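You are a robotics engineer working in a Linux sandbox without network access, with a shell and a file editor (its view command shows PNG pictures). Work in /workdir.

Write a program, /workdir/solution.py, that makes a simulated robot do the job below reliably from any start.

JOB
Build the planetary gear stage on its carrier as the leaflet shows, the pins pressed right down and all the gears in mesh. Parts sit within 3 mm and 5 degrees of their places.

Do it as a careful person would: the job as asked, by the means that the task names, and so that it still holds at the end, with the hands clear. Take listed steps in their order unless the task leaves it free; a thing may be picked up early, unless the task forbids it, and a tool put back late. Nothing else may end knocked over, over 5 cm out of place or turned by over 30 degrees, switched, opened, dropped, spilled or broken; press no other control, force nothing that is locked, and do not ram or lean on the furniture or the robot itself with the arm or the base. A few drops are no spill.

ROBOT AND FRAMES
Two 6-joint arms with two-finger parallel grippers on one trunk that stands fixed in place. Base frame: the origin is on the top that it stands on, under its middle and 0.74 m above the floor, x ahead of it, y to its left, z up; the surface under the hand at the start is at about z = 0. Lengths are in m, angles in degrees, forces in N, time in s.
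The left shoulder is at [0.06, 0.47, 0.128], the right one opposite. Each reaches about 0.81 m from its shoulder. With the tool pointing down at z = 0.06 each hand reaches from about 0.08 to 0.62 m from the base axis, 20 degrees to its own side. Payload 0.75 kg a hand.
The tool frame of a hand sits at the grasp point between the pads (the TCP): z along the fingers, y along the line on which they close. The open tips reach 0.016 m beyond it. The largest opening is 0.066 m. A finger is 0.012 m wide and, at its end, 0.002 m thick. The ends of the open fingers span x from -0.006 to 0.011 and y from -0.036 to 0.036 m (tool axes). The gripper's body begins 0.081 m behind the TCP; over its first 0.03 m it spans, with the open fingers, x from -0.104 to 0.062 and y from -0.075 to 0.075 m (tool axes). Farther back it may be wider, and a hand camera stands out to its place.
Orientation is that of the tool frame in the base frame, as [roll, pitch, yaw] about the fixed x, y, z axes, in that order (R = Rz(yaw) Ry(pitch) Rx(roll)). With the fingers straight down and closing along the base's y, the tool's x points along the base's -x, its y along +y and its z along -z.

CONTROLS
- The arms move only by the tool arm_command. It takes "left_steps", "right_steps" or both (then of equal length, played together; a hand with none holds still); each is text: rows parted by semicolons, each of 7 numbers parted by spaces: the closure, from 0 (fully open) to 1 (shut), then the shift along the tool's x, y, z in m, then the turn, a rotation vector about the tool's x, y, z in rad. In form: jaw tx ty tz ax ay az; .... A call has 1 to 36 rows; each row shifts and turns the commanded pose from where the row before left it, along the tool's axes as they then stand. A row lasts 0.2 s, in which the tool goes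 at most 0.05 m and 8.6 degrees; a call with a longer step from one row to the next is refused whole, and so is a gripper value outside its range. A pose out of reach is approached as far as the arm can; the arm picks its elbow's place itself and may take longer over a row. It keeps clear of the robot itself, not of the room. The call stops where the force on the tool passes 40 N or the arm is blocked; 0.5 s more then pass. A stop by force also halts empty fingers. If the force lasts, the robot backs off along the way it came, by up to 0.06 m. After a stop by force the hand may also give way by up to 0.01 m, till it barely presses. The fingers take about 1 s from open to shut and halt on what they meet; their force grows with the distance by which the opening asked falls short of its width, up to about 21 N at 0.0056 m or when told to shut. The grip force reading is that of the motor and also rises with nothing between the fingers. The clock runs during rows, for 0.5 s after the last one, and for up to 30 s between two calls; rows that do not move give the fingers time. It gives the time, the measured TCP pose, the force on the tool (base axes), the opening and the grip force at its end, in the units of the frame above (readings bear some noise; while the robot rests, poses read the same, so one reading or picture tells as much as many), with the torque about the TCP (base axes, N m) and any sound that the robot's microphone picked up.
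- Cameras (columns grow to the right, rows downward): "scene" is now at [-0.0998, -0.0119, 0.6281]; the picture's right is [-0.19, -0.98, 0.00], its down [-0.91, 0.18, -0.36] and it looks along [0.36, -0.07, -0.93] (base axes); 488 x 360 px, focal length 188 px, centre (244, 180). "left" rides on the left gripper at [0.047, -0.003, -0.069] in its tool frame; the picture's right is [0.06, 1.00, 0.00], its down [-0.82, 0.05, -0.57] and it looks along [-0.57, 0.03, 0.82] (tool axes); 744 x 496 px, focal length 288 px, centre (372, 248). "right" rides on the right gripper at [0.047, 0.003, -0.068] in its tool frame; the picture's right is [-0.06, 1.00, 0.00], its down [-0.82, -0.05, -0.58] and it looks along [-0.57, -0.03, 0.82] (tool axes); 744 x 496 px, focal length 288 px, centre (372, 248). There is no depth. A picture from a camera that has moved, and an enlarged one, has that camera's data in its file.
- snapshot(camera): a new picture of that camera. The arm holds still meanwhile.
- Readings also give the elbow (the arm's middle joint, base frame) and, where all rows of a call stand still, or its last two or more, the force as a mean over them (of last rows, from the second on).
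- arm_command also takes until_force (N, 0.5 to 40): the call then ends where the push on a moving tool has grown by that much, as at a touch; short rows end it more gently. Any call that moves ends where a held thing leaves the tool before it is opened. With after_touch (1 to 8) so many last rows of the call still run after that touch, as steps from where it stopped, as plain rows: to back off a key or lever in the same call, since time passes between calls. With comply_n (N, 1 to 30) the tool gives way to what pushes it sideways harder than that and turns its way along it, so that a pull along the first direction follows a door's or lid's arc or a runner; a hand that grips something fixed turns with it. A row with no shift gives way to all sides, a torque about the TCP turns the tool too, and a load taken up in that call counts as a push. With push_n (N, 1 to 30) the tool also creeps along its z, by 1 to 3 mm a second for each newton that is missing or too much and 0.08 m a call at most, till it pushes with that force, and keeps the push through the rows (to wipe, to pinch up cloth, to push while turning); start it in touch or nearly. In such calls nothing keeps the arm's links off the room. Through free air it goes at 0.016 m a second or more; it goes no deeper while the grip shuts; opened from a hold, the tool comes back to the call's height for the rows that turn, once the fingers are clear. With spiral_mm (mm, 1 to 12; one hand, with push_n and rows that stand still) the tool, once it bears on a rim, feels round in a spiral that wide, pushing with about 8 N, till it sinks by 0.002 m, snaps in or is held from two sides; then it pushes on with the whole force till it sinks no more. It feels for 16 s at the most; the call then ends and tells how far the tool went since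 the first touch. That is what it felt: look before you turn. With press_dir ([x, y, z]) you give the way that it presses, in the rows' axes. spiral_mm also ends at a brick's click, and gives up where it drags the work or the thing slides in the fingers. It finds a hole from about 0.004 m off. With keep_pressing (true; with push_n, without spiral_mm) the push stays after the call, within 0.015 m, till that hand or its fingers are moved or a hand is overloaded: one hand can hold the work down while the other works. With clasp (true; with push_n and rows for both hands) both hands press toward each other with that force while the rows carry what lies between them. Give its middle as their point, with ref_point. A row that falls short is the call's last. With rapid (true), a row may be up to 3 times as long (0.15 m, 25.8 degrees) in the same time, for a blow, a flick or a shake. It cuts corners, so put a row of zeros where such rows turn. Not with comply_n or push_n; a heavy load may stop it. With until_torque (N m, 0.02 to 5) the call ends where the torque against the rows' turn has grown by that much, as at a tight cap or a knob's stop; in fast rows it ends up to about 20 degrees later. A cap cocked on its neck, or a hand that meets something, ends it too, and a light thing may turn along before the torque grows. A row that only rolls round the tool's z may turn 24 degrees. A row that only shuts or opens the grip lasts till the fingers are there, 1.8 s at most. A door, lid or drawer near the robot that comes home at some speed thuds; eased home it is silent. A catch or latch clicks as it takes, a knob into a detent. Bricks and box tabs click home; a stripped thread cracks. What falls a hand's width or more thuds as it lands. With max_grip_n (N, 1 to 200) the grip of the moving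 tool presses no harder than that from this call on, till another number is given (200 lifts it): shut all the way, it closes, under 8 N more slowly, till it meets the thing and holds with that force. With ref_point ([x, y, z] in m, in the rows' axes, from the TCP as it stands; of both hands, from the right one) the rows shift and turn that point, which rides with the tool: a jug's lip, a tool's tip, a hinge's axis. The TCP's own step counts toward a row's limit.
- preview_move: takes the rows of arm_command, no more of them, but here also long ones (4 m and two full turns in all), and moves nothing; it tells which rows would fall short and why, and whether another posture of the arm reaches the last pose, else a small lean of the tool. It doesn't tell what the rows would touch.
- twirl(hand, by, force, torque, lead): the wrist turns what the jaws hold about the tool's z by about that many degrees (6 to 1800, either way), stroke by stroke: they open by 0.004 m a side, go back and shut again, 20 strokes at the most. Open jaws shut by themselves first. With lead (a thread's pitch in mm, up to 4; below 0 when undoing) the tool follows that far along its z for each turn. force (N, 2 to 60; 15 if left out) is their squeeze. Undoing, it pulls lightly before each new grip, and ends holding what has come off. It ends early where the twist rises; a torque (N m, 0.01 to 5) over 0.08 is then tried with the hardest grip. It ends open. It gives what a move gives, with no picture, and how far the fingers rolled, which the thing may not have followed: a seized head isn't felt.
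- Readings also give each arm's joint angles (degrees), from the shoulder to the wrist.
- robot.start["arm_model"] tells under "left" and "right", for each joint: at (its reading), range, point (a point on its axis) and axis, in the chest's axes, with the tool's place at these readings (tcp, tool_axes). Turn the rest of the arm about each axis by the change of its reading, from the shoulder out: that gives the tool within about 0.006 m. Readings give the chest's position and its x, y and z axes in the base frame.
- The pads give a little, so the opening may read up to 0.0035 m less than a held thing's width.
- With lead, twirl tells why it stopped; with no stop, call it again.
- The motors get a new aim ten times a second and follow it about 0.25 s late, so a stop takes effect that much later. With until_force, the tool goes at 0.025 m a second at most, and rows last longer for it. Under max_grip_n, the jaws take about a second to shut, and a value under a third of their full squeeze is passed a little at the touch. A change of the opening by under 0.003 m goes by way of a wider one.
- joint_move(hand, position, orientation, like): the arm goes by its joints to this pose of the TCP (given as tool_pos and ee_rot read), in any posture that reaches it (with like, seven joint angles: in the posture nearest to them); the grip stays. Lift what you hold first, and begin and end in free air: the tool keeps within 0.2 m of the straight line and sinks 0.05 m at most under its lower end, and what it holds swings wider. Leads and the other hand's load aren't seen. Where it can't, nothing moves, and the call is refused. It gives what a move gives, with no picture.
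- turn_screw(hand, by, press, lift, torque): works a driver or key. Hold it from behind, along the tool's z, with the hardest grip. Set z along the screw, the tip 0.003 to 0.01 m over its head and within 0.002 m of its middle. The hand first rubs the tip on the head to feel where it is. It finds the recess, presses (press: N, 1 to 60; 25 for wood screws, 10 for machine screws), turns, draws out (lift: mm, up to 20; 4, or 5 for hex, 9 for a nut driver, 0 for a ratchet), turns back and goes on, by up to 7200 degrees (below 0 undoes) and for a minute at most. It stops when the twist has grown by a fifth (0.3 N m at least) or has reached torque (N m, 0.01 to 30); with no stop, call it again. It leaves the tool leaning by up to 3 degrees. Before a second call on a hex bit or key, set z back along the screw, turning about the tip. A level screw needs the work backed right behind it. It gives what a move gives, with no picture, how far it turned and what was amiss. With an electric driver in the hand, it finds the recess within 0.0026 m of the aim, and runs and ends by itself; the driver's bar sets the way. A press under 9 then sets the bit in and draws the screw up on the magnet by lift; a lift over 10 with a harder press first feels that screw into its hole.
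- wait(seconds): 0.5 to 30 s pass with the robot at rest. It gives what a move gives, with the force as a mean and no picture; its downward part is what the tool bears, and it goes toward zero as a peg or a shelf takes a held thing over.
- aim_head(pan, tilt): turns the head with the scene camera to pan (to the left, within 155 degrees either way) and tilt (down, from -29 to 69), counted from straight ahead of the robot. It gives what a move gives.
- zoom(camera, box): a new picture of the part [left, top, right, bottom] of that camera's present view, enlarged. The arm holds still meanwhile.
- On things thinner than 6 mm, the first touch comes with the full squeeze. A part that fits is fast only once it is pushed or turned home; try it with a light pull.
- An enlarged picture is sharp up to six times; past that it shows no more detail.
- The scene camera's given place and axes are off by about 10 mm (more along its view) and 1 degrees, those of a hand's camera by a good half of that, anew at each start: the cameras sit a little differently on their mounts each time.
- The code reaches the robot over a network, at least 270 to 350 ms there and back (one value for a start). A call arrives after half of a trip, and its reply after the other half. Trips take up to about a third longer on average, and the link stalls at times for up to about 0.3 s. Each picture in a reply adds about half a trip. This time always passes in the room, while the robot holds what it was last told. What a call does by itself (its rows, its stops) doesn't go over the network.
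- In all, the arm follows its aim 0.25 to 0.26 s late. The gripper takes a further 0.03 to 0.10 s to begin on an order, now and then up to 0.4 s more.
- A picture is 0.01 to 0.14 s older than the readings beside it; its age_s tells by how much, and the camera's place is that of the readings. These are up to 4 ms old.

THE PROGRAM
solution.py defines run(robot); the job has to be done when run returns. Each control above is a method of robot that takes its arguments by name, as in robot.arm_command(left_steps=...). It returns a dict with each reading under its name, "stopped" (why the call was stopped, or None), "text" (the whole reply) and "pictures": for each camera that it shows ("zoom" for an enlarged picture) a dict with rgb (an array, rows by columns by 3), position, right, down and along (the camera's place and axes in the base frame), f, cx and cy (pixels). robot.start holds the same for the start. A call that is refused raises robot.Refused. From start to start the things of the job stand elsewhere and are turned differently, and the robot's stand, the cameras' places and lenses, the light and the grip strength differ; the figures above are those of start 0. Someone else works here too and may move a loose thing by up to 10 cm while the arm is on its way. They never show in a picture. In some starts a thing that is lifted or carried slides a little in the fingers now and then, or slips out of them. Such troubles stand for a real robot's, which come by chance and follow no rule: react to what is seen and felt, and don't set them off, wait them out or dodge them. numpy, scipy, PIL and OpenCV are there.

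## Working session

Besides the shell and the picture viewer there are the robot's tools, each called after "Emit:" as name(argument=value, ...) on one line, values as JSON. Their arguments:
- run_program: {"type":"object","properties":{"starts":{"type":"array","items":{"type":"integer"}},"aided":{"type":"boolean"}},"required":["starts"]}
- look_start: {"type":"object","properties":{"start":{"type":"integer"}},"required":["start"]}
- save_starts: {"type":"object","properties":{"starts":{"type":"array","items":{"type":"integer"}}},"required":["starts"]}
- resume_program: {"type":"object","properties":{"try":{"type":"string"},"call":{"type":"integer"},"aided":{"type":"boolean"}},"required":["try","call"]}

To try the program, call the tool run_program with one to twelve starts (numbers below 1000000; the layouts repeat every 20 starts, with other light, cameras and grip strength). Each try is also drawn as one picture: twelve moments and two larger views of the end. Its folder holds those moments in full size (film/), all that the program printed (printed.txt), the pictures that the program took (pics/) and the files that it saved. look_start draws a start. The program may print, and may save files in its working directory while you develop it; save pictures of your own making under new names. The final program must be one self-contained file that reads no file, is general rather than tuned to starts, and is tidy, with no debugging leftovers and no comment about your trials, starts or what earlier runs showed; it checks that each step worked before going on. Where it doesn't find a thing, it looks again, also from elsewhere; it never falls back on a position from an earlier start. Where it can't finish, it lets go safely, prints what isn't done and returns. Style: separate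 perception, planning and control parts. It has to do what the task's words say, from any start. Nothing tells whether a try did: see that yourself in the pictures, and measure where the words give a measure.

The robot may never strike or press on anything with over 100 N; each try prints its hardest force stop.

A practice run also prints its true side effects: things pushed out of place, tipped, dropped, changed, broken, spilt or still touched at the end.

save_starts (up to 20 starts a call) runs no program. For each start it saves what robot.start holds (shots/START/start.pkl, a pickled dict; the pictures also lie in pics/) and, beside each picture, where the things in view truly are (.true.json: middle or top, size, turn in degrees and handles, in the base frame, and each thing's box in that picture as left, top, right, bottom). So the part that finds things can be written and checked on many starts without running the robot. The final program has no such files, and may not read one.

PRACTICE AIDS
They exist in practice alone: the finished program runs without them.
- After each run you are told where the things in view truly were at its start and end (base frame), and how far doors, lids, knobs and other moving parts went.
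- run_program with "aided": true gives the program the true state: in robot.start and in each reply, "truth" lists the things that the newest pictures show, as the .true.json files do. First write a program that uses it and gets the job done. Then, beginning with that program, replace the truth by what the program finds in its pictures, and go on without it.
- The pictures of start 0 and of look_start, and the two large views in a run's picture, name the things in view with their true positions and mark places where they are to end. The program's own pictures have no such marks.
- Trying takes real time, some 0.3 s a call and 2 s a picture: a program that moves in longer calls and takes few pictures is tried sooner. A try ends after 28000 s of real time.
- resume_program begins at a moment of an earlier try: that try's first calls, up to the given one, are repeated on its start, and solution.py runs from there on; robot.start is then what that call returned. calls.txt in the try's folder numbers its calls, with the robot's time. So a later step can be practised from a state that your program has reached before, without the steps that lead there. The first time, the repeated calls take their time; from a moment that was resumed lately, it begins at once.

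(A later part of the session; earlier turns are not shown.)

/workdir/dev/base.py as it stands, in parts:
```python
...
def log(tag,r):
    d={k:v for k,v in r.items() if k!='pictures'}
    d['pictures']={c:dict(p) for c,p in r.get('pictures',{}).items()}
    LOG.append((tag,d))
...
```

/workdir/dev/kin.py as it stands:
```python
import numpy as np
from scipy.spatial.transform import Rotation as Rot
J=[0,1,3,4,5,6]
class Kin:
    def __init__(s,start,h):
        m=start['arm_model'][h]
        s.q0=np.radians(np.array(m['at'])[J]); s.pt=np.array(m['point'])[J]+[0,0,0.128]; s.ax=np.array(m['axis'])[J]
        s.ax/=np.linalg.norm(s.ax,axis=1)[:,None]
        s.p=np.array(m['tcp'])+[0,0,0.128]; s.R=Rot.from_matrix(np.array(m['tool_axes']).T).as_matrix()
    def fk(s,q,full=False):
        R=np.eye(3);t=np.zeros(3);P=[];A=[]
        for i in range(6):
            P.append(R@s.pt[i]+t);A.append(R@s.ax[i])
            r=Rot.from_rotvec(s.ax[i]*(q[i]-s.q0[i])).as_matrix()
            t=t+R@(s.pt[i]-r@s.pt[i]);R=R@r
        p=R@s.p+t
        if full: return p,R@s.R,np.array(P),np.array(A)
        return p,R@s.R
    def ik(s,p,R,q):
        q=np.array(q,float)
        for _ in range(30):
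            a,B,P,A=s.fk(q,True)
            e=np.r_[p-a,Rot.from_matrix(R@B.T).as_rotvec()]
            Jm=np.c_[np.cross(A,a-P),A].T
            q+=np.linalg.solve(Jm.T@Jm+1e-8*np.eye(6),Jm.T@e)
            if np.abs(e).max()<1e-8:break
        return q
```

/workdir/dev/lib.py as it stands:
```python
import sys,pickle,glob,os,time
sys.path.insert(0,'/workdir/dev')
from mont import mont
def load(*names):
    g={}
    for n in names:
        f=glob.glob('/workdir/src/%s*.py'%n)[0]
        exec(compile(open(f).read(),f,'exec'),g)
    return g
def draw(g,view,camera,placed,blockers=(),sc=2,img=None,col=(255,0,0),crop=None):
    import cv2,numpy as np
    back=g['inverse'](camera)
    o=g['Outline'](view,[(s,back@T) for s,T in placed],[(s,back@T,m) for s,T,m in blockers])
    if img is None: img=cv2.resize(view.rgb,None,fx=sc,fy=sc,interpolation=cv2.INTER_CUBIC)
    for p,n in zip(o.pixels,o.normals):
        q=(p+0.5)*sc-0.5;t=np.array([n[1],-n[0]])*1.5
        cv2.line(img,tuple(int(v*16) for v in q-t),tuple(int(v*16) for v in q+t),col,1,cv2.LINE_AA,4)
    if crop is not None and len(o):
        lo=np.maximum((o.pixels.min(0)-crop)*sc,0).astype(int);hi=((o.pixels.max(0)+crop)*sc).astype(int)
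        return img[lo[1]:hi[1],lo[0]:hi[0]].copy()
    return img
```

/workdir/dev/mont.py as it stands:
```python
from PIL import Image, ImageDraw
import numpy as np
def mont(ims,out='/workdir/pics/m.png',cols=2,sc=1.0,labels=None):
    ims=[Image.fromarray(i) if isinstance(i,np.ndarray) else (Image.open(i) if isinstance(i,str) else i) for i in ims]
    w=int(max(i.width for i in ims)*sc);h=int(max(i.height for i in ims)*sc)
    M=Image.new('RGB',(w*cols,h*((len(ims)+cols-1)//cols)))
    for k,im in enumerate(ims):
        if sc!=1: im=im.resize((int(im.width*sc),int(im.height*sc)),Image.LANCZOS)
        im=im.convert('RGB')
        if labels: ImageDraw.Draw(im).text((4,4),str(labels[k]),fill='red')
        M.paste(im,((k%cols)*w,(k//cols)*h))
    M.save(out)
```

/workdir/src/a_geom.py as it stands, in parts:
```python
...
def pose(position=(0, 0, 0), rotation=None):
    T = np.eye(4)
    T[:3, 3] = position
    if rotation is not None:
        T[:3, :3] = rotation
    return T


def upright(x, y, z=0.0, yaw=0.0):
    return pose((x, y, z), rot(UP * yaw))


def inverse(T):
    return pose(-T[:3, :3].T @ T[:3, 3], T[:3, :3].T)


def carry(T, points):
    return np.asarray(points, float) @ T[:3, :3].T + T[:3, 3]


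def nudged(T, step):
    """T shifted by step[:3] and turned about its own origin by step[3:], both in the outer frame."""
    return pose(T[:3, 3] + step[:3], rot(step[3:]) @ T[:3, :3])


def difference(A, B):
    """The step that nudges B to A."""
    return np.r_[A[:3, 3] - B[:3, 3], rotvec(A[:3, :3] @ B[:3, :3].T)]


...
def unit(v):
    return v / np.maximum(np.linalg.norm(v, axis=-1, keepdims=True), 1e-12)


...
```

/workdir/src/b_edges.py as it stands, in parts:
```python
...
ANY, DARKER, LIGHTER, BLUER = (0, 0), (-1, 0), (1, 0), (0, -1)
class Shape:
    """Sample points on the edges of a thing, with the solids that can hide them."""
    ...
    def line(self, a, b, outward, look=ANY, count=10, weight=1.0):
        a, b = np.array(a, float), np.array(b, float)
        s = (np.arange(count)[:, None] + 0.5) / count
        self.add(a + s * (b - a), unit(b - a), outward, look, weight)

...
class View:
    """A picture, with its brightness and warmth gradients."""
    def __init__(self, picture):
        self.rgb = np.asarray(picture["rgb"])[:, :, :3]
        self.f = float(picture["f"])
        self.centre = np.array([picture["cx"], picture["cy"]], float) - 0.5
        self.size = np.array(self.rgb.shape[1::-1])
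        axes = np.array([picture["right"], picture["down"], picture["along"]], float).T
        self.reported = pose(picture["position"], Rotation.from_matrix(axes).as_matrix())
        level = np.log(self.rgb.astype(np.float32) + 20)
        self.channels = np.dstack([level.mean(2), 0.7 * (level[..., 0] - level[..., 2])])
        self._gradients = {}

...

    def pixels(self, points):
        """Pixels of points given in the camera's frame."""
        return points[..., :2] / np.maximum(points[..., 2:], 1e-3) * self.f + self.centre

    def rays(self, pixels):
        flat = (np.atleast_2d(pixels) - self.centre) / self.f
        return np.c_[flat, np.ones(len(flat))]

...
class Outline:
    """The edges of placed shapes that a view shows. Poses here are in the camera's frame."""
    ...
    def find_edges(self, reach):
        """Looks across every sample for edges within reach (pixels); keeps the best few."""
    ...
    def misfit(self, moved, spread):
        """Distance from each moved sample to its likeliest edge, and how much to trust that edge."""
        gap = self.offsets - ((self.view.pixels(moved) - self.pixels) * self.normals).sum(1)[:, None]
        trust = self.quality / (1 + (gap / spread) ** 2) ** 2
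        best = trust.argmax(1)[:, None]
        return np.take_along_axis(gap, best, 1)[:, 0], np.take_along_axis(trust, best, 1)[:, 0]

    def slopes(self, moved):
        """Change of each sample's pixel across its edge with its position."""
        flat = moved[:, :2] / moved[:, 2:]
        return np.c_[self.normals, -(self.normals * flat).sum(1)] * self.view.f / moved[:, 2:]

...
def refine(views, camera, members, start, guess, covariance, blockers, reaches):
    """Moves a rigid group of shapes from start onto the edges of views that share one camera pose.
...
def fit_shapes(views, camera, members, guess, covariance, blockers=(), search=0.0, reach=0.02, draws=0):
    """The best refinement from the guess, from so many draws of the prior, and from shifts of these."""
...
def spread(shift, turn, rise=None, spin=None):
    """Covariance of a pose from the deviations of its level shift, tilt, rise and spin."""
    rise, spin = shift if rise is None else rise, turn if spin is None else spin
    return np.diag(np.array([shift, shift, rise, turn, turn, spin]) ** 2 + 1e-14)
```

View /workdir/pics/m.png

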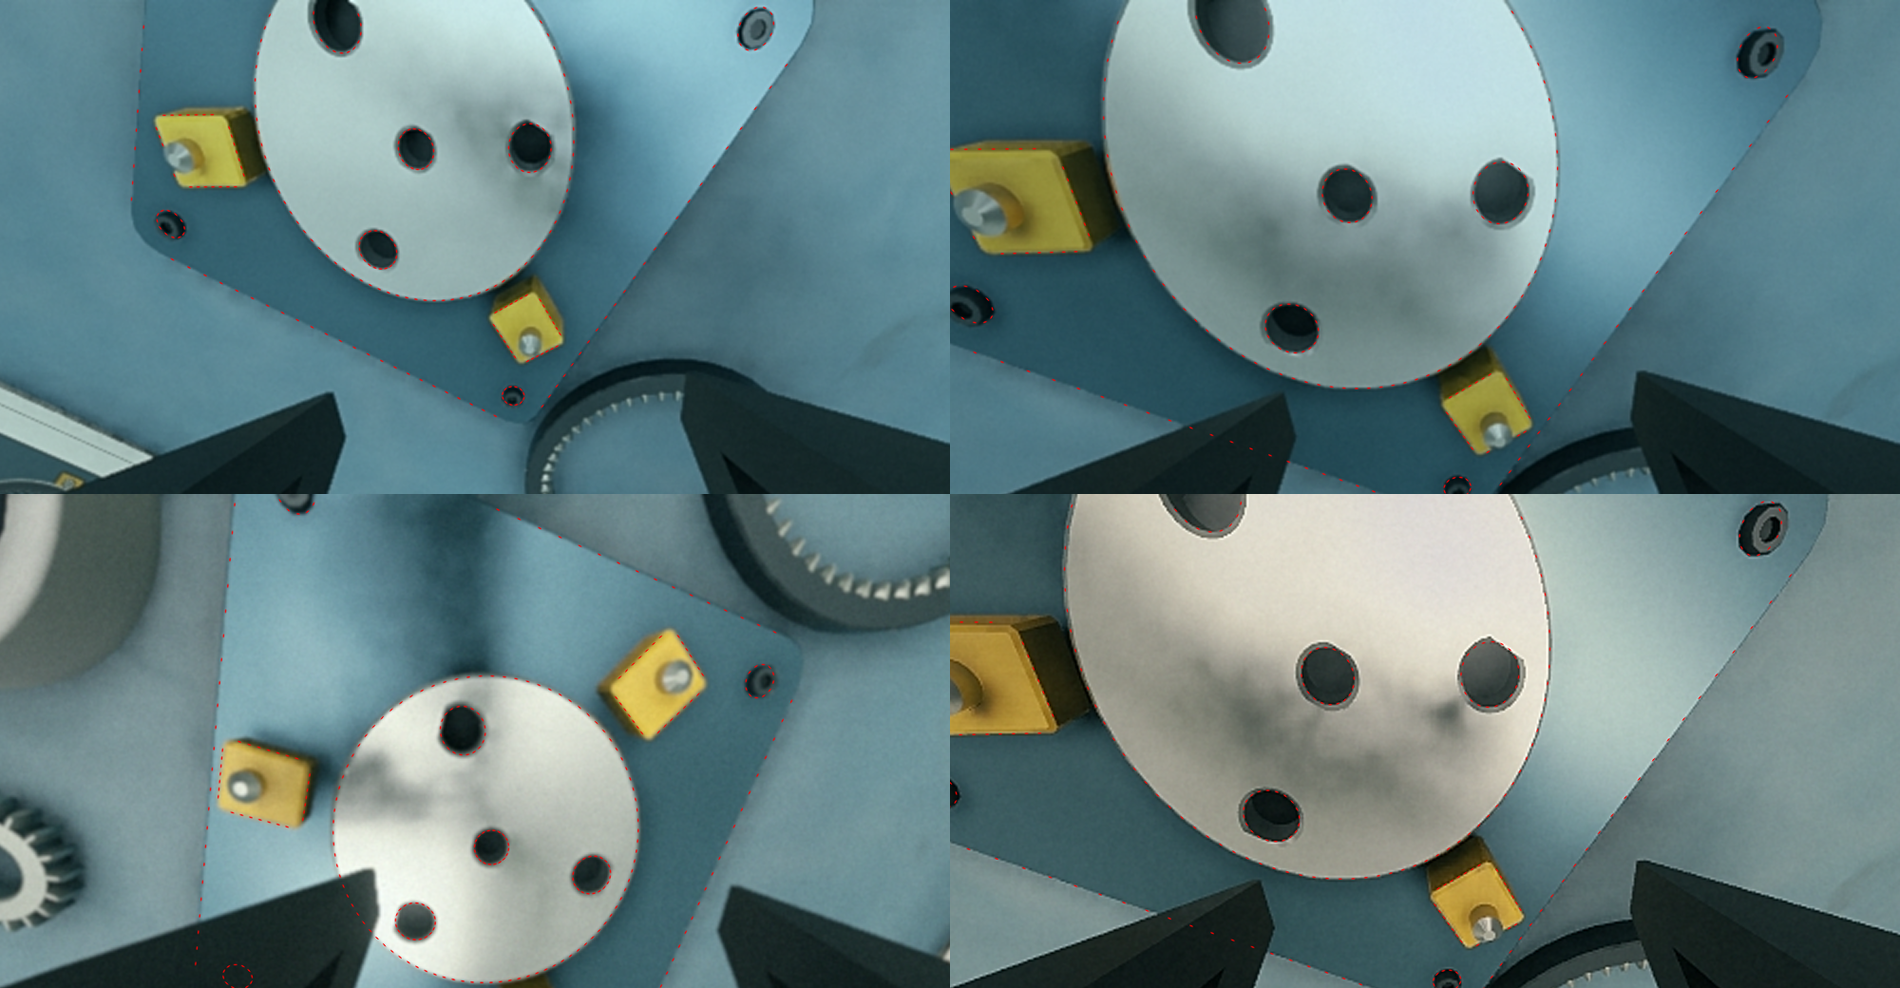

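```bash
cd /workdir/dev; cat > kinfit.py <<'E'
from lib import *
g=load('a_','b_');globals().update(g)
from kin import Kin,J
np.set_printoptions(precision=2,suppress=True,linewidth=200)
P,data=pickle.load(open('cams0.pkl','rb'))
F=upright(0.141,-0.05,-0.008)
def tool(r,h): return pose(r[h+'_tool_pos'],Rotation.from_euler('xyz',r[h+'_ee_rot'],degrees=True).as_matrix())
def torque(k,q):
    p,R,Pt,A=k.fk(q,True)
    coms=[(1,0.8,0.5*(Pt[1]+Pt[2])),(2,0.35,Pt[2]+0.35*(Pt[4]-Pt[2])),(3,0.45,Pt[2]+0.8*(Pt[4]-Pt[2])),(4,0.15,Pt[4]+0.04*R[:,2]),(5,0.6,Pt[4]+0.1*R[:,2]-0.01*R[:,0])]
    t=np.zeros(6)
    for j,m,c in coms:
        for i in range(j+1): t[i]+=A[i]@np.cross(c-Pt[i],[0,0,-9.81*m])
    return t
for st in(1,21,41):
    L=pickle.load(open(f'../runs/005_start{st}/log.pkl','rb'))
    for h in('right','left'):
        k=Kin(L[0][1],h)
        D=[d for d in data if d['st']==st and d['h']==h and d['score']>0.55]
        mts=np.array([difference(inverse(tool(d['r'],h))@d['rep'],inverse(tool(D[0]['r'],h))@D[0]['rep']) for d in D])
        M=nudged(inverse(tool(D[0]['r'],h))@D[0]['rep'],np.median(mts,0))
        for d in D:
            T=d['rep']@inverse(M)
            d['q']=k.ik(T[:3,3],T[:3,:3],np.radians(np.array(d['r'][h+'_joint angles'])[J]))
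            d['tau']=torque(k,d['q']);d['rel']=inverse(F)@d['cam']
        def res(x,ret=False):
            out=[]
            for d in D:
                q=d['q']+x[:6]*DEG+d['tau']*np.r_[0,x[6:8],x[8],x[8],0]*DEG
                p,R=k.fk(q);C=pose(p,R)@nudged(M,np.r_[x[9:12]*MM,x[12:15]*DEG])
                rel=d['rel'].copy();rel[:3,3]*=1+x[19]/100
                Cm=upright(0.14+x[15]*MM,-0.04+x[16]*MM,x[17]*MM,x[18]*DEG)@rel
                e=difference(Cm@inverse(M),C@inverse(M))*[1e3,1e3,1e3,57.3,57.3,57.3]
                out.append(e)
            out=np.array(out)
            if ret:return out
            return np.r_[(out/[.4,.4,.4,.15,.15,.15]).ravel(),x/np.r_[[2]*6,[2]*3,[5]*3,[.6]*3,20,20,20,0.01,3]]
        s=least_squares(res,np.zeros(20),loss='soft_l1')
        x=s.x;e=res(x,True)
        print(st,h,'off',x[:6],'flex',x[6:9],'mount',x[9:15],'fix',x[15:19],'scale',x[19].round(2),'rms',e.std(0))
        if st==21:
            print('mount jitter',mts.std(0)*[1e3,1e3,1e3,57,57,57], M.round(4).tolist())
            for d,ee in zip(D,e):print('  ',d['t'],ee,np.degrees(d['q']).round(0),d['tau'])
E
python3 kinfit.py
```

```text
1 right off [-0.33  0.47  0.75 -0.22 -2.99  2.23] flex [-0.04 -0.33  1.04] mount [ 5.68  1.72 -5.47  0.02  0.31  0.12] fix [ 24.51 -12.24  -2.26   0.  ] scale -0.32 rms [0.37 0.28 0.16 0.15 0.14 0.07]
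1 left off [ 0.29  1.73  0.83 -1.35  2.86  0.5 ] flex [-0.1  -0.34 -0.45] mount [ 5.36 -6.25 -8.71  0.45  0.17 -0.  ] fix [ -0.37 -11.42  -4.51   0.  ] scale -0.51 rms [0.19 0.41 0.16 0.08 0.13 0.04]
21 right off [-0.49  0.7   1.02 -0.33 -2.94  1.67] flex [-0.07 -0.48  0.24] mount [ 2.75  3.61 -3.14  0.01 -0.14  0.08] fix [ 26.58 -10.64   2.31   0.  ] scale -0.41 rms [0.32 0.37 0.15 0.18 0.13 0.08]
mount jitter [0.17 0.2  0.17 0.03 0.03 0.03] [[-0.0613, -0.8166, -0.5739, 0.0465], [0.9981, -0.0503, -0.0351, 0.0025], [-0.0002, -0.575, 0.8181, -0.0684], [0.0, 0.0, 0.0, 1.0]]
   cal [-0.46  0.08 -0.08 -0.11 -0.05  0.1 ] [82. 20. 88. -7. 63.  9.] [ 0.    6.63  3.6   0.07  0.15 -0.01]
   cal [ 0.44  0.05 -0.29 -0.07  0.03 -0.04] [77. 31. 70.  2. 90. -3.] [ 0.    7.46  3.5  -0.03 -0.07  0.  ]
   cal [-0.02 -0.16 -0.03  0.24 -0.13  0.18] [79. 24. 75. -6. 84. 46.] [ 0.    6.96  3.6   0.11  0.01 -0.01]
   cal [-0.64 -0.21 -0.16  0.16 -0.35  0.02] [ 80.  22.  88.   1.  66. -46.] [ 0.    6.69  3.5  -0.05  0.08 -0.  ]
   cal [-0.28 -0.07  0.23 -0.21  0.1  -0.08] [ 78.  23.  88.   3.  64. -12.] [ 0.    6.76  3.49 -0.04  0.11  0.  ]
   cal [ 0.01 -0.12  0.02  0.05  0.11 -0.05] [ 79.  21.  78.   3.  76. -12.] [ 0.    6.81  3.68 -0.04  0.11  0.  ]
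   cal [ 0.13  0.09  0.12  0.07 -0.08  0.03] [73. 21. 91.  5. 65. 35.] [ 0.    6.55  3.47 -0.02  0.09  0.01]
   cal [-0.15 -0.1   0.06 -0.06 -0.07 -0.17] [ 80.  21.  88.   9.  67. -37.] [ 0.    6.63  3.54 -0.12  0.1   0.  ]
   cal [ 0.6  -0.08 -0.11  0.27  0.13  0.09] [ 83.  24.  72.  -7.  88. -29.] [ 0.    7.01  3.61  0.05  0.   -0.  ]
   cal [ 0.63  0.04 -0.04  0.11  0.3   0.02] [ 80.  27.  70.   1.  86. -38.] [ 0.    7.22  3.61 -0.04  0.01  0.  ]
   cal [ 0.42 -1.54  0.33  0.58  0.22  0.16] [ 80.  30.  61.   4.  95. -12.] [ 0.    7.5   3.61 -0.06 -0.02  0.01]
   cal [-0.24 -0.09  0.17 -0.1  -0.16 -0.  ] [79. 27. 76.  3. 82. 16.] [ 0.    7.16  3.51 -0.01 -0.01  0.  ]
   cal [ 0.01 -0.34  0.14  0.18  0.05  0.12] [78. 24. 77. -2. 78. 46.] [ 0.    6.96  3.61  0.06  0.05 -0.  ]
   cal [0.3  0.01 0.13 0.1  0.09 0.  ] [ 82.  24.  68.   0.  92. -27.] [ 0.    7.02  3.63 -0.03  0.01  0.  ]
   cal [-0.17 -0.32 -0.03  0.17 -0.06  0.07] [76. 24. 83.  5. 71. 25.] [ 0.    6.9   3.56 -0.02  0.08  0.01]
   cal [-0.07  0.23  0.15 -0.16  0.1  -0.08] [77. 20. 87.  6. 69. -9.] [ 0.    6.62  3.57 -0.06  0.1   0.  ]
   cal [ 0.16  0.13 -0.23 -0.09 -0.01 -0.05] [79. 24. 80. -0. 77. -1.] [ 0.    6.94  3.58  0.    0.05 -0.  ]
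   play [ 0.15  0.21  0.12 -0.15 -0.06 -0.04] [80. 25. 80. -0. 77. -0.] [ 0.    7.02  3.53  0.    0.03 -0.  ]
   play [-0.12  0.35 -0.11 -0.08  0.01 -0.03] [79. 24. 79. -1. 77. -0.] [ 0.    6.97  3.6   0.01  0.06 -0.  ]
   play [ 0.18  0.24 -0.18 -0.1  -0.05 -0.05] [80. 24. 80. -1. 77. -1.] [ 0.    6.95  3.57  0.01  0.05 -0.  ]
   play [-0.33  0.25 -0.08 -0.18 -0.04 -0.09] [79. 26. 79. -1. 77. -0.] [ 0.    7.07  3.56  0.    0.04 -0.  ]
   play [-0.07  0.27 -0.02 -0.09 -0.04 -0.02] [80. 25. 79. -1. 77. -0.] [ 0.    7.04  3.55  0.01  0.04 -0.  ]
   play [-0.24  0.01 -0.12 -0.06 -0.05 -0.03] [79. 24. 80. -1. 77. -1.] [ 0.    6.95  3.58  0.    0.05 -0.  ]
21 left off [-0.18  1.04  0.92 -1.2   2.97  0.48] flex [-0.06 -0.32 -0.29] mount [ 2.48  2.27 -6.51  0.1   0.19 -0.07] fix [  2.5  -10.02  -2.07  -0.  ] scale -0.63 rms [0.27 0.42 0.21 0.09 0.09 0.06]
mount jitter [0.19 0.24 0.21 0.04 0.04 0.03] [[0.0581, -0.8167, -0.5742, 0.0474], [0.9983, 0.0474, 0.0336, -0.0029], [-0.0002, -0.5752, 0.818, -0.068], [0.0, 0.0, 0.0, 1.0]]
   cal [ 0.31 -0.64  0.11  0.2   0.18 -0.01] [79. 38. 45. -4. 93. 28.] [ 0.    8.16  3.69  0.07  0.09 -0.  ]
   cal [-0.02 -0.15 -0.08  0.04 -0.04  0.09] [ 81.  60.  22.   1. 108.  -4.] [ 0.    9.09  3.54 -0.02 -0.05  0.  ]
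   cal [ 0.14 -0.38  0.13 -0.01 -0.01  0.04] [ 83.  47.  40.  -6. 100.   7.] [ 0.    8.59  3.6   0.07 -0.03 -0.01]
   cal [ 0.05 -0.55  0.21  0.06 -0.01  0.03] [83. 52. 36. -9. 99. 29.] [ 0.    8.82  3.6   0.13 -0.03 -0.01]
   cal [-0.19  1.01 -0.18 -0.03  0.04  0.1 ] [ 81.  60.  16.  -4. 113.  21.] [ 0.    9.01  3.47  0.06 -0.05 -0.01]
   cal [-0.77  1.05 -0.46  0.01 -0.06  0.1 ] [ 79.  60.  16.  -1. 115.  40.] [ 0.    8.97  3.44  0.05 -0.07 -0.01]
   cal [-0.08  0.07  0.11 -0.09  0.11 -0.03] [76. 43. 46.  5. 93. 57.] [ 0.    8.36  3.63 -0.    0.01  0.  ]
   cal [ 0.5   0.31 -0.47 -0.1   0.24 -0.09] [75. 34. 59.  6. 85. 55.] [ 0.    7.85  3.67 -0.02  0.05  0.  ]
   cal [ 0.14 -0.62  0.17  0.01  0.02  0.01] [ 85.  51.  37. -14.  97.  27.] [ 0.    8.8   3.62  0.19  0.   -0.02]
   cal [ 0.09  0.18 -0.12 -0.07  0.18 -0.04] [80. 42. 45.  1. 91.  1.] [ 0.    8.4   3.69 -0.01  0.07  0.  ]
   cal [ 0.05  0.51 -0.32 -0.14  0.02 -0.12] [ 86.  38.  60. -13.  79. -15.] [ 0.    8.15  3.69  0.13  0.09 -0.01]
   cal [-0.58 -0.1  -0.02  0.23 -0.09  0.  ] [76. 38. 65. -0. 72. 55.] [0.   8.05 3.63 0.05 0.09 0.  ]
   cal [ 0.2  -0.13 -0.14 -0.1  -0.15  0.01] [83. 46. 52. -9. 86. 51.] [ 0.    8.49  3.59  0.15 -0.01 -0.01]
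   cal [ 0.02 -0.26  0.17 -0.07 -0.03  0.05] [ 78.  52.  29.   3. 109.  13.] [ 0.    8.75  3.53 -0.02 -0.05  0.  ]
   cal [-0.04 -0.03  0.15  0.12  0.    0.14] [ 83.  39.  63. -13.  76.  56.] [ 0.    8.11  3.61  0.18  0.05 -0.01]
   cal [ 0.25 -0.27 -0.17 -0.04  0.09 -0.01] [ 82.  49.  38.  -3.  95. -16.] [ 0.    8.74  3.65  0.02  0.03 -0.  ]
   cal [-0.08 -0.04 -0.04 -0.04 -0.02 -0.03] [82. 43. 53. -5. 85.  5.] [ 0.    8.38  3.65  0.06  0.05 -0.  ]
   play [-0.33 -0.03  0.18  0.01 -0.06 -0.03] [82. 43. 54. -5. 85.  6.] [ 0.    8.38  3.65  0.06  0.04 -0.  ]
   play [-0.01  0.17  0.12  0.01  0.02 -0.05] [82. 41. 53. -5. 85.  6.] [ 0.    8.32  3.69  0.06  0.07 -0.  ]
   play [ 0.22  0.18 -0.    0.03  0.01 -0.  ] [82. 41. 54. -5. 85.  5.] [ 0.    8.3   3.68  0.06  0.06 -0.  ]
   play [ 0.01  0.23 -0.1  -0.06 -0.02 -0.03] [82. 43. 53. -5. 85.  6.] [ 0.    8.4   3.66  0.06  0.05 -0.  ]
   play [-0.12  0.09  0.27  0.06 -0.04 -0.03] [82. 43. 54. -5. 84.  6.] [ 0.    8.38  3.65  0.06  0.05 -0.01]
   play [-0.19  0.03  0.2   0.04 -0.04 -0.04] [82. 41. 54. -5. 84.  6.] [ 0.    8.3   3.68  0.06  0.06 -0.  ]
41 right off [ 0.32  0.29  1.11 -0.3  -3.08  2.54] flex [-0.05 -0.43 -0.29] mount [-9.66  3.11  0.68 -0.1   0.22  0.11] fix [ 20.03 -10.12   4.67   0.  ] scale -0.42 rms [0.29 0.37 0.13 0.2  0.09 0.07]
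41 left off [-0.16  1.94  0.89 -1.25  2.98  0.21] flex [-0.1  -0.41 -0.2 ] mount [-2.51 -1.11  1.77 -0.15  0.26 -0.  ] fix [  2.96 -10.69  -6.18  -0.  ] scale -0.56 rms [0.29 0.51 0.27 0.1  0.18 0.06]
```

```bash
cd /workdir/dev; python3 - <<'E'
from lib import *
g=load('a_','b_');globals().update(g)
L=pickle.load(open('../runs/004_start1/log.pkl','rb'))
ps=[list(r['pictures'].values())[0] for t,r in L if t in('s','z')]
def en(a): return (255*(a/255.)**0.55).astype(np.uint8)
a=cv2.resize(en(ps[2]['rgb'])[170:496,150:600],None,fx=2,fy=2,interpolation=cv2.INTER_CUBIC)
b=cv2.resize(en(ps[3]['rgb'])[170:496,150:600],None,fx=2,fy=2,interpolation=cv2.INTER_CUBIC)
mont([a,b],cols=2)
print({k:v for k,v in ps[4].items() if k!='rgb'})
E
```

```text
{'position': array([ 0.1387, -0.0885,  0.1681]), 'right': array([-0.9979,  0.0646, -0.0076]), 'down': array([0.0487, 0.8194, 0.5713]), 'along': array([ 0.0432,  0.5697, -0.8207]), 'f': 1064.5, 'cx': 372.0, 'cy': 288.7, 'age_s': 0.026}
```

View /workdir/pics/m.png

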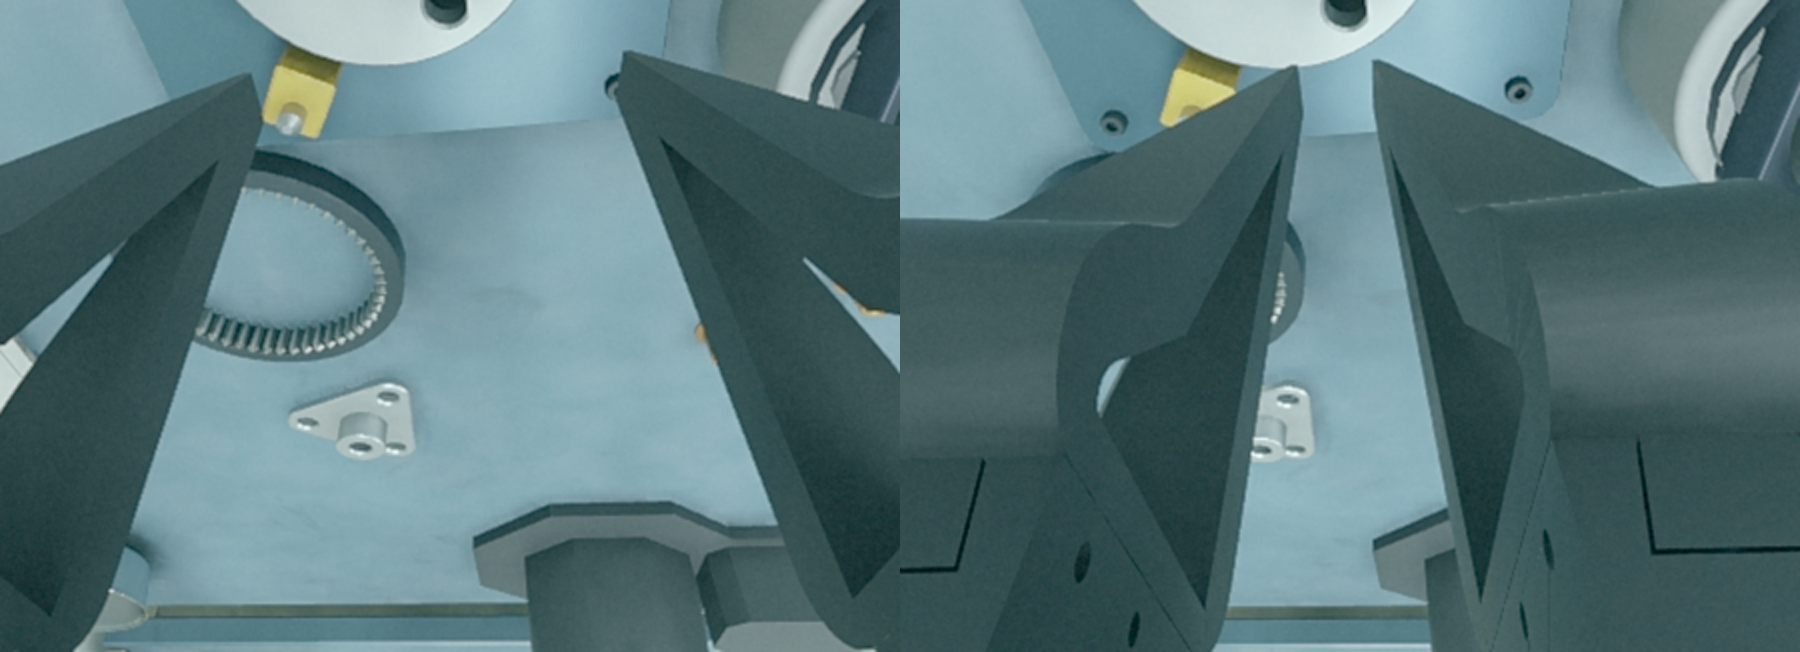

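```bash
cd /workdir; python3 - <<'E'
s=open('src/b_edges.py').read()
old=s[s.index("        level = np.log(self.rgb"):s.index("    def pixels(self, points)")]
new='''        level = self.rgb.astype(np.float32) + 20
        self.channels = np.dstack([level.mean(2), 0.7 * np.log(level[..., 0] / level[..., 2])])
        self._gradients = {}

    def gradients(self, blur):
        """Gradients scaled to the size of a step; that of brightness is relative to its surroundings."""
        if blur not in self._gradients:
            smooth = cv2.GaussianBlur(self.channels, (0, 0), blur)
            g = np.dstack([cv2.Sobel(smooth, -1, 1, 0), cv2.Sobel(smooth, -1, 0, 1)])
            g[..., ::2] /= cv2.GaussianBlur(self.channels[..., 0], (0, 0), 3 + 2 * blur)[..., None]
            self._gradients[blur] = g * (2.5 * math.hypot(blur, 0.9) / 8)
        return self._gradients[blur]

'''
open('src/b_edges.py','w').write(s.replace(old,new))
E
cd dev; cat > fingba.py <<'E'
from lib import *
g=load('a_','b_');globals().update(g)
np.set_printoptions(precision=2,suppress=True,linewidth=200)
def tool(r,h): return pose(r[h+'_tool_pos'],Rotation.from_euler('xyz',r[h+'_ee_rot'],degrees=True).as_matrix())
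L=pickle.load(open('../runs/004_start1/log.pkl','rb'))
ps=[list(r['pictures'].values())[0] for t,r in L if t in('s','z')]
v=View(ps[2]);M=pose([0.047,0.003,-0.068],np.array([[-0.0613,-0.8166,-0.5739],[0.9981,-0.0503,-0.0351],[-0.0002,-0.575,0.8181]]))
def tri(a,b,w):
    ra,rb=[M[:3,:3]@v.rays(np.array(p)/2+[149.5,169.5])[0] for p in(a,b)]
    A=np.c_[ra,-rb];t=np.linalg.lstsq(A,[0,-w,0],rcond=None)[0]
    return (M[:3,3]+ra*t[0])*1e3
print('B',tri((251,73),(623,52),.066),'C',tri((262,120),(620,98),.066),'apex',tri((218,160),(662,137),.066))
def onplane(a,y):
    r=M[:3,:3]@v.rays(np.array(a)/2+[149.5,169.5])[0];return (M[:3,3]+r*(y-M[1,3])/r[1])*1e3
yl=tri((251,73),(623,52),.066)[1]*1e-3
print([onplane(a,yl) for a in[(110,585),(170,400),(0,235),(120,157)]])
print([onplane(a,yl+.066) for a in[(820,600),(740,400),(860,192)]])
P=dict(zt=16,xB=6,xC=-6,t=2,far=-10,near=10,out=20)
def build(p,w):
    p={k:v*MM for k,v in p.items()}
    s=Shape()
    for e in(-1,1):
        y=e*w/2
        B=np.array([p['xB'],y,p['zt']]);C=np.array([p['xC'],y,p['zt']]);A=B+[0,e*p['t'],0]
        s.line(B,C,UP,LIGHTER,count=12)
        s.line(B+[0,e*0.4*MM,0],A-[0,e*0.4*MM,0],[1,0,0],LIGHTER,count=3,weight=2)
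        s.line(C,C+[p['far'],0,-0.045],[-1,0,0],LIGHTER,count=24)
        s.line(A,A+[p['near'],e*p['out'],-0.03],[0.3,e,0.5],LIGHTER,count=24)
    return s
E
python3 fingba.py
```

```text
B [  2.15 -34.35  24.8 ] C [ -6.84 -34.19  23.35] apex [ -1.04 -33.98   2.41]
[array([-18.71, -34.35, -45.7 ]), array([-15.58, -34.35, -27.67]), array([ 17.63, -34.35, -34.01]), array([ 13.19, -34.35, -16.9 ])]
[array([-14.62,  31.65, -49.47]), array([-12.64,  31.65, -32.03]), array([ 18.95,  31.65, -35.23])]
```

```bash
cd /workdir/dev; cat >> fingba.py <<'E'
P=dict(zt=18,xB=7,xC=-2,t=2,far=-10,near=9,out=20,gap=0)
def build(p,w):
    p={k:v*MM for k,v in p.items()}
    s=Shape()
    for e in(-1,1):
        y=e*(w/2+p['gap'])
        B=np.array([p['xB'],y,p['zt']]);C=np.array([p['xC'],y,p['zt']]);A=B+[0,e*p['t'],0]
        s.line(B,C,UP,LIGHTER,count=12)
        s.line(B+[0,e*0.4*MM,0],A-[0,e*0.4*MM,0],[1,0,0],LIGHTER,count=3,weight=2)
        s.line(C,C+[p['far'],0,-0.045],[-1,0,0],LIGHTER,count=24)
        s.line(A,A+[p['near'],e*p['out'],-0.03],[0.3,e,0.5],LIGHTER,count=24)
    return s
data=[]
for i in range(20):
    s=pickle.load(open(f'../shots/{i}/start.pkl','rb'))
    for h in('left','right'):
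        v=View(s['pictures'][h]);data.append(dict(v=[(v,s[h+'_gripper_width'])],M=inverse(tool(s,h))@v.reported,h=h,i=i))
data.append(dict(v=[(View(ps[2]),0.0661),(View(ps[3]),0.0129),(View(ps[4]),0.0129)],M=M,h='right',i=1))
# outer slope first
v=data[-1]['v'][0][0]
for out in(10,15,20,25,30,35):
    f=fit_shapes([v],M,[(build(dict(P,out=out),.066),pose())],pose(),spread(0.006,0.5*DEG),search=0.12,draws=4);print(out,f.score,f.T[:3,3]*1e3)
E
python3 fingba.py | tail -6
```

```text
10 0.4500807612179436 [-5.18 -1.45  6.84]
15 0.4261406180783721 [-4.65 -1.51  6.72]
20 0.41347780548268914 [-4.63 -1.46  6.72]
25 0.41132719204400237 [-4.61 -1.48  6.71]
30 0.4080313607078091 [-4.59 -1.48  6.71]
35 0.41652705197424306 [-4.43 -1.34  6.56]
```

```bash
cd /workdir/dev; cat >> fingba.py <<'E'
# outer edge from open and nearly closed picture
M2=pose(M[:3,3]+[0.0047,0.0015,-0.0067],M[:3,:3])
def ray(a): return M2[:3,:3]@v.rays(np.array(a)/2+[149.5,169.5])[0]
def plane(a,b,dy):
    n=unit(np.cross(ray(a),ray(b)));return n,n@(M2[:3,3]-[0,dy,0])
pl=[plane((243,74),(0,165),-.033),plane((1288-900,67),(1010-900,212),-.00645)]
n=np.array([p[0] for p in pl]);d=np.cross(*n);d/=-d[2]/30;print('left dir',d)
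pl=[plane((633,52),(900,122),.033),plane((1385-900,61),(1650-900,186),.00645)]
n=np.array([p[0] for p in pl]);d=np.cross(*n);d/=-d[2]/30;print('right dir',d)
P.update(near=d[0],out=abs(d[1]))
keys=list(P)
for d in data:
    f=fit_shapes([d['v'][0][0]],d['M'],[(build(P,d['v'][0][1]),pose())],pose(),spread(0.006,0.5*DEG),search=0.15,draws=6);d['T']=f.T
for it in range(6):
    H=np.eye(len(keys))*0.02;b=np.zeros(len(keys));sc=[]
    for d in data:
        v,w=d['v'][0]
        f=refine([v],d['M'],[(build(P,w),pose())],d['T'],pose(),spread(0.006,0.5*DEG),[],[0.02,0.01,0.005]);d['T']=f.T;sc.append(f.score)
        AA=np.linalg.inv(spread(0.004,0.5*DEG));Ag=AA@difference(pose(),f.T);AB=np.zeros((6,len(keys)))
        for v,w in d['v']:
            sh=build(P,w);pert=[build(dict(P,**{k:P[k]+0.01}),w).samples[:,:3]-sh.samples[:,:3] for k in keys]
            T=inverse(d['M'])@f.T
            o=Outline(v,[(sh,T)]);o.find_edges(6 if it<3 else 3)
            loc=carry(inverse(T),o.points);idx=np.linalg.norm(loc[:,None]-sh.samples[None,:,:3],axis=2).argmin(1)
            gap,tr=o.misfit(o.points,3 if it<3 else 1.0);sl=o.slopes(o.points)@d['M'][:3,:3].T
            tr=tr*o.weights*(5 if len(d['v'])>1 else 1)
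            A=np.c_[sl,np.cross(loc,sl)];B=np.array([(sl*p[idx]).sum(1)/0.01 for p in pert]).T
            AA=AA+(A.T*tr)@A;Ag=Ag+(A.T*tr)@gap;AB+=(A.T*tr)@B;H+=(B.T*tr)@B;b+=(B.T*tr)@gap
        S=np.linalg.inv(AA);H-=AB.T@S@AB;b-=AB.T@S@Ag
    dx=np.linalg.solve(H,b)
    for k,x in zip(keys,dx):P[k]+=x
    print(np.round(np.min(sc),2),np.round(np.mean(sc),2),{k:round(float(v),2) for k,v in P.items()})
E_=np.array([difference(d['T'],pose())*[1e3,1e3,1e3,57.3,57.3,57.3] for d in data])
print(E_.mean(0),E_.std(0),np.abs(E_).max(0),E_[-1],E_[2:4])
mont([draw(g,v,d['M'],[(build(P,w),d['T'])],sc=1) for d in data[-1:] for v,w in d['v']][1:],cols=2,sc=1.2)
E
python3 fingba.py | tail -11
```

```text
35 0.41652705197424306 [-4.43 -1.34  6.56]
left dir [  6.64 -12.51 -30.  ]
right dir [  7.83  10.06 -30.  ]
0.4 0.69 {'zt': 18.33, 'xB': 7.8, 'xC': -1.94, 't': 1.67, 'far': -8.41, 'near': 6.76, 'out': 11.0, 'gap': 0.11}
0.41 0.82 {'zt': 18.46, 'xB': 7.78, 'xC': -2.09, 't': 1.58, 'far': -7.91, 'near': 6.73, 'out': 10.91, 'gap': 0.15}
0.41 0.85 {'zt': 18.52, 'xB': 7.75, 'xC': -2.16, 't': 1.57, 'far': -7.72, 'near': 6.77, 'out': 10.81, 'gap': 0.17}
0.41 0.85 {'zt': 18.57, 'xB': 7.73, 'xC': -2.22, 't': 1.56, 'far': -7.67, 'near': 6.82, 'out': 10.59, 'gap': 0.19}
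0.41 0.85 {'zt': 18.6, 'xB': 7.72, 'xC': -2.25, 't': 1.55, 'far': -7.64, 'near': 6.88, 'out': 10.39, 'gap': 0.2}
0.41 0.85 {'zt': 18.62, 'xB': 7.71, 'xC': -2.26, 't': 1.56, 'far': -7.62, 'near': 6.95, 'out': 10.15, 'gap': 0.21}
[-0.    0.35 -0.   -0.07  0.    0.05] [6.41 3.25 5.58 0.52 0.49 0.44] [13.29  7.32 11.55  1.23  1.29  1.23] [-5.59 -1.18  6.62  0.31 -0.56  0.07] [[-5.62  6.62  5.7  -0.71 -0.2  -0.73]
 [-5.7  -1.77  6.19  0.33 -0.6  -0.03]]
```

View /workdir/pics/m.png

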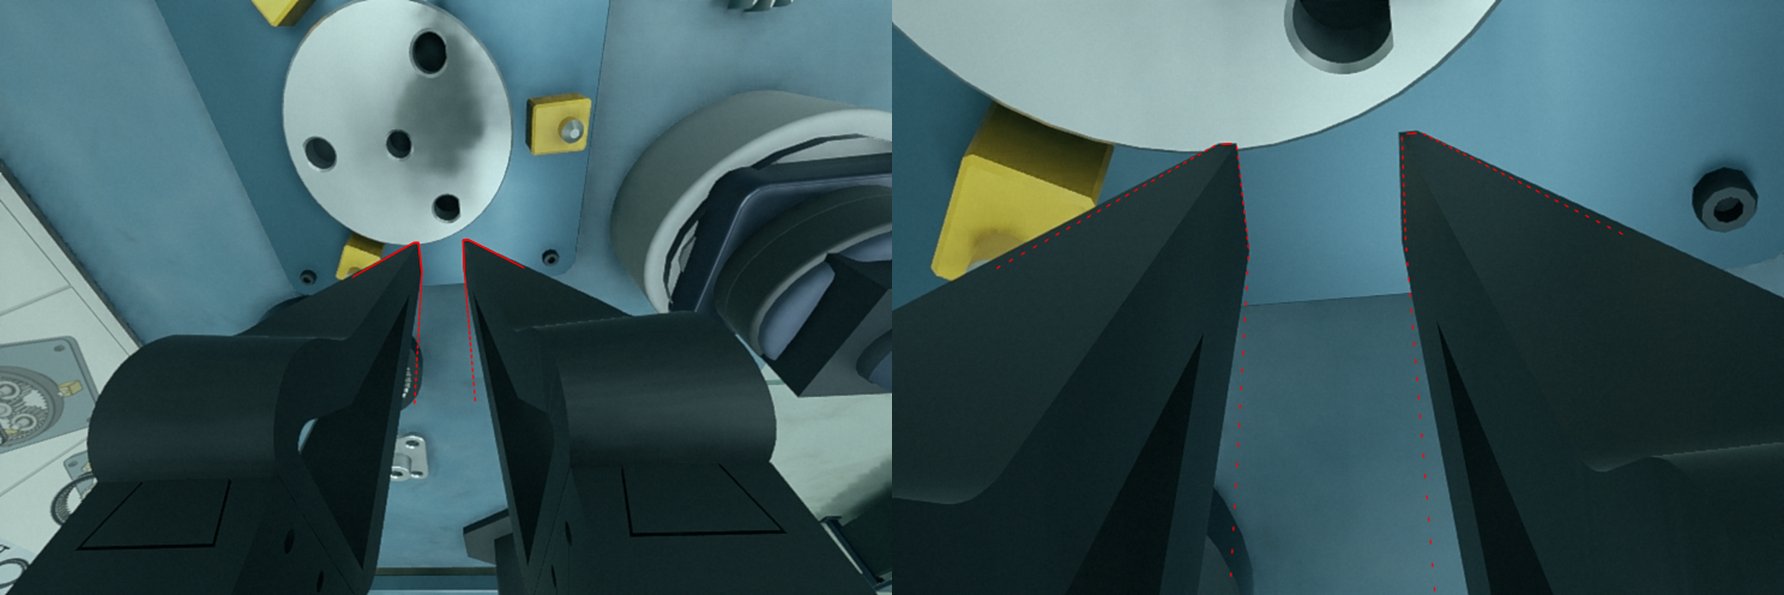

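```bash
cd /workdir/dev; sed -i "s/P=dict(zt=18,xB=7,xC=-2,t=2,far=-10,near=9,out=20,gap=0)/P=dict(zt=18,xB=7,xC=-2,t=2,far=-12,near=9,out=20,gap=0,toe=2.5)/; s/s.line(C,C+\[p\['far'\],0,-0.045\]/s.line(C,C+[p['far'],e*p.get('toe',0),-0.045]/; s/for it in range(6):/for it in range(14):/; s/(6 if it<3 else 3)/(12 if it<6 else 3)/; s/3 if it<3 else 1.0/6 if it<6 else 1.0/; s/(5 if len/(25 if len/" fingba.py; python3 fingba.py | tail -6
```

```text
0.55 0.87 {'zt': 18.04, 'xB': 8.0, 'xC': -1.99, 't': 1.53, 'far': -16.32, 'near': 5.65, 'out': 14.34, 'gap': 0.04, 'toe': 4.58}
0.55 0.87 {'zt': 18.04, 'xB': 8.0, 'xC': -1.99, 't': 1.53, 'far': -16.32, 'near': 5.65, 'out': 14.35, 'gap': 0.04, 'toe': 4.59}
0.55 0.87 {'zt': 18.04, 'xB': 8.0, 'xC': -1.99, 't': 1.52, 'far': -16.33, 'near': 5.65, 'out': 14.36, 'gap': 0.04, 'toe': 4.59}
0.55 0.87 {'zt': 18.04, 'xB': 8.0, 'xC': -1.98, 't': 1.52, 'far': -16.33, 'near': 5.66, 'out': 14.35, 'gap': 0.04, 'toe': 4.59}
[ 0.    0.17  0.   -0.04 -0.03  0.03] [6.57 3.49 5.58 0.39 0.29 0.36] [13.46  7.68 11.69  0.96  0.87  0.98] [-5.8  -1.52  6.98 -0.3  -0.28 -0.24] [[-5.65  6.97  5.6  -0.03 -0.06 -0.41]
 [-5.87 -2.06  6.43 -0.23 -0.33 -0.3 ]]
```

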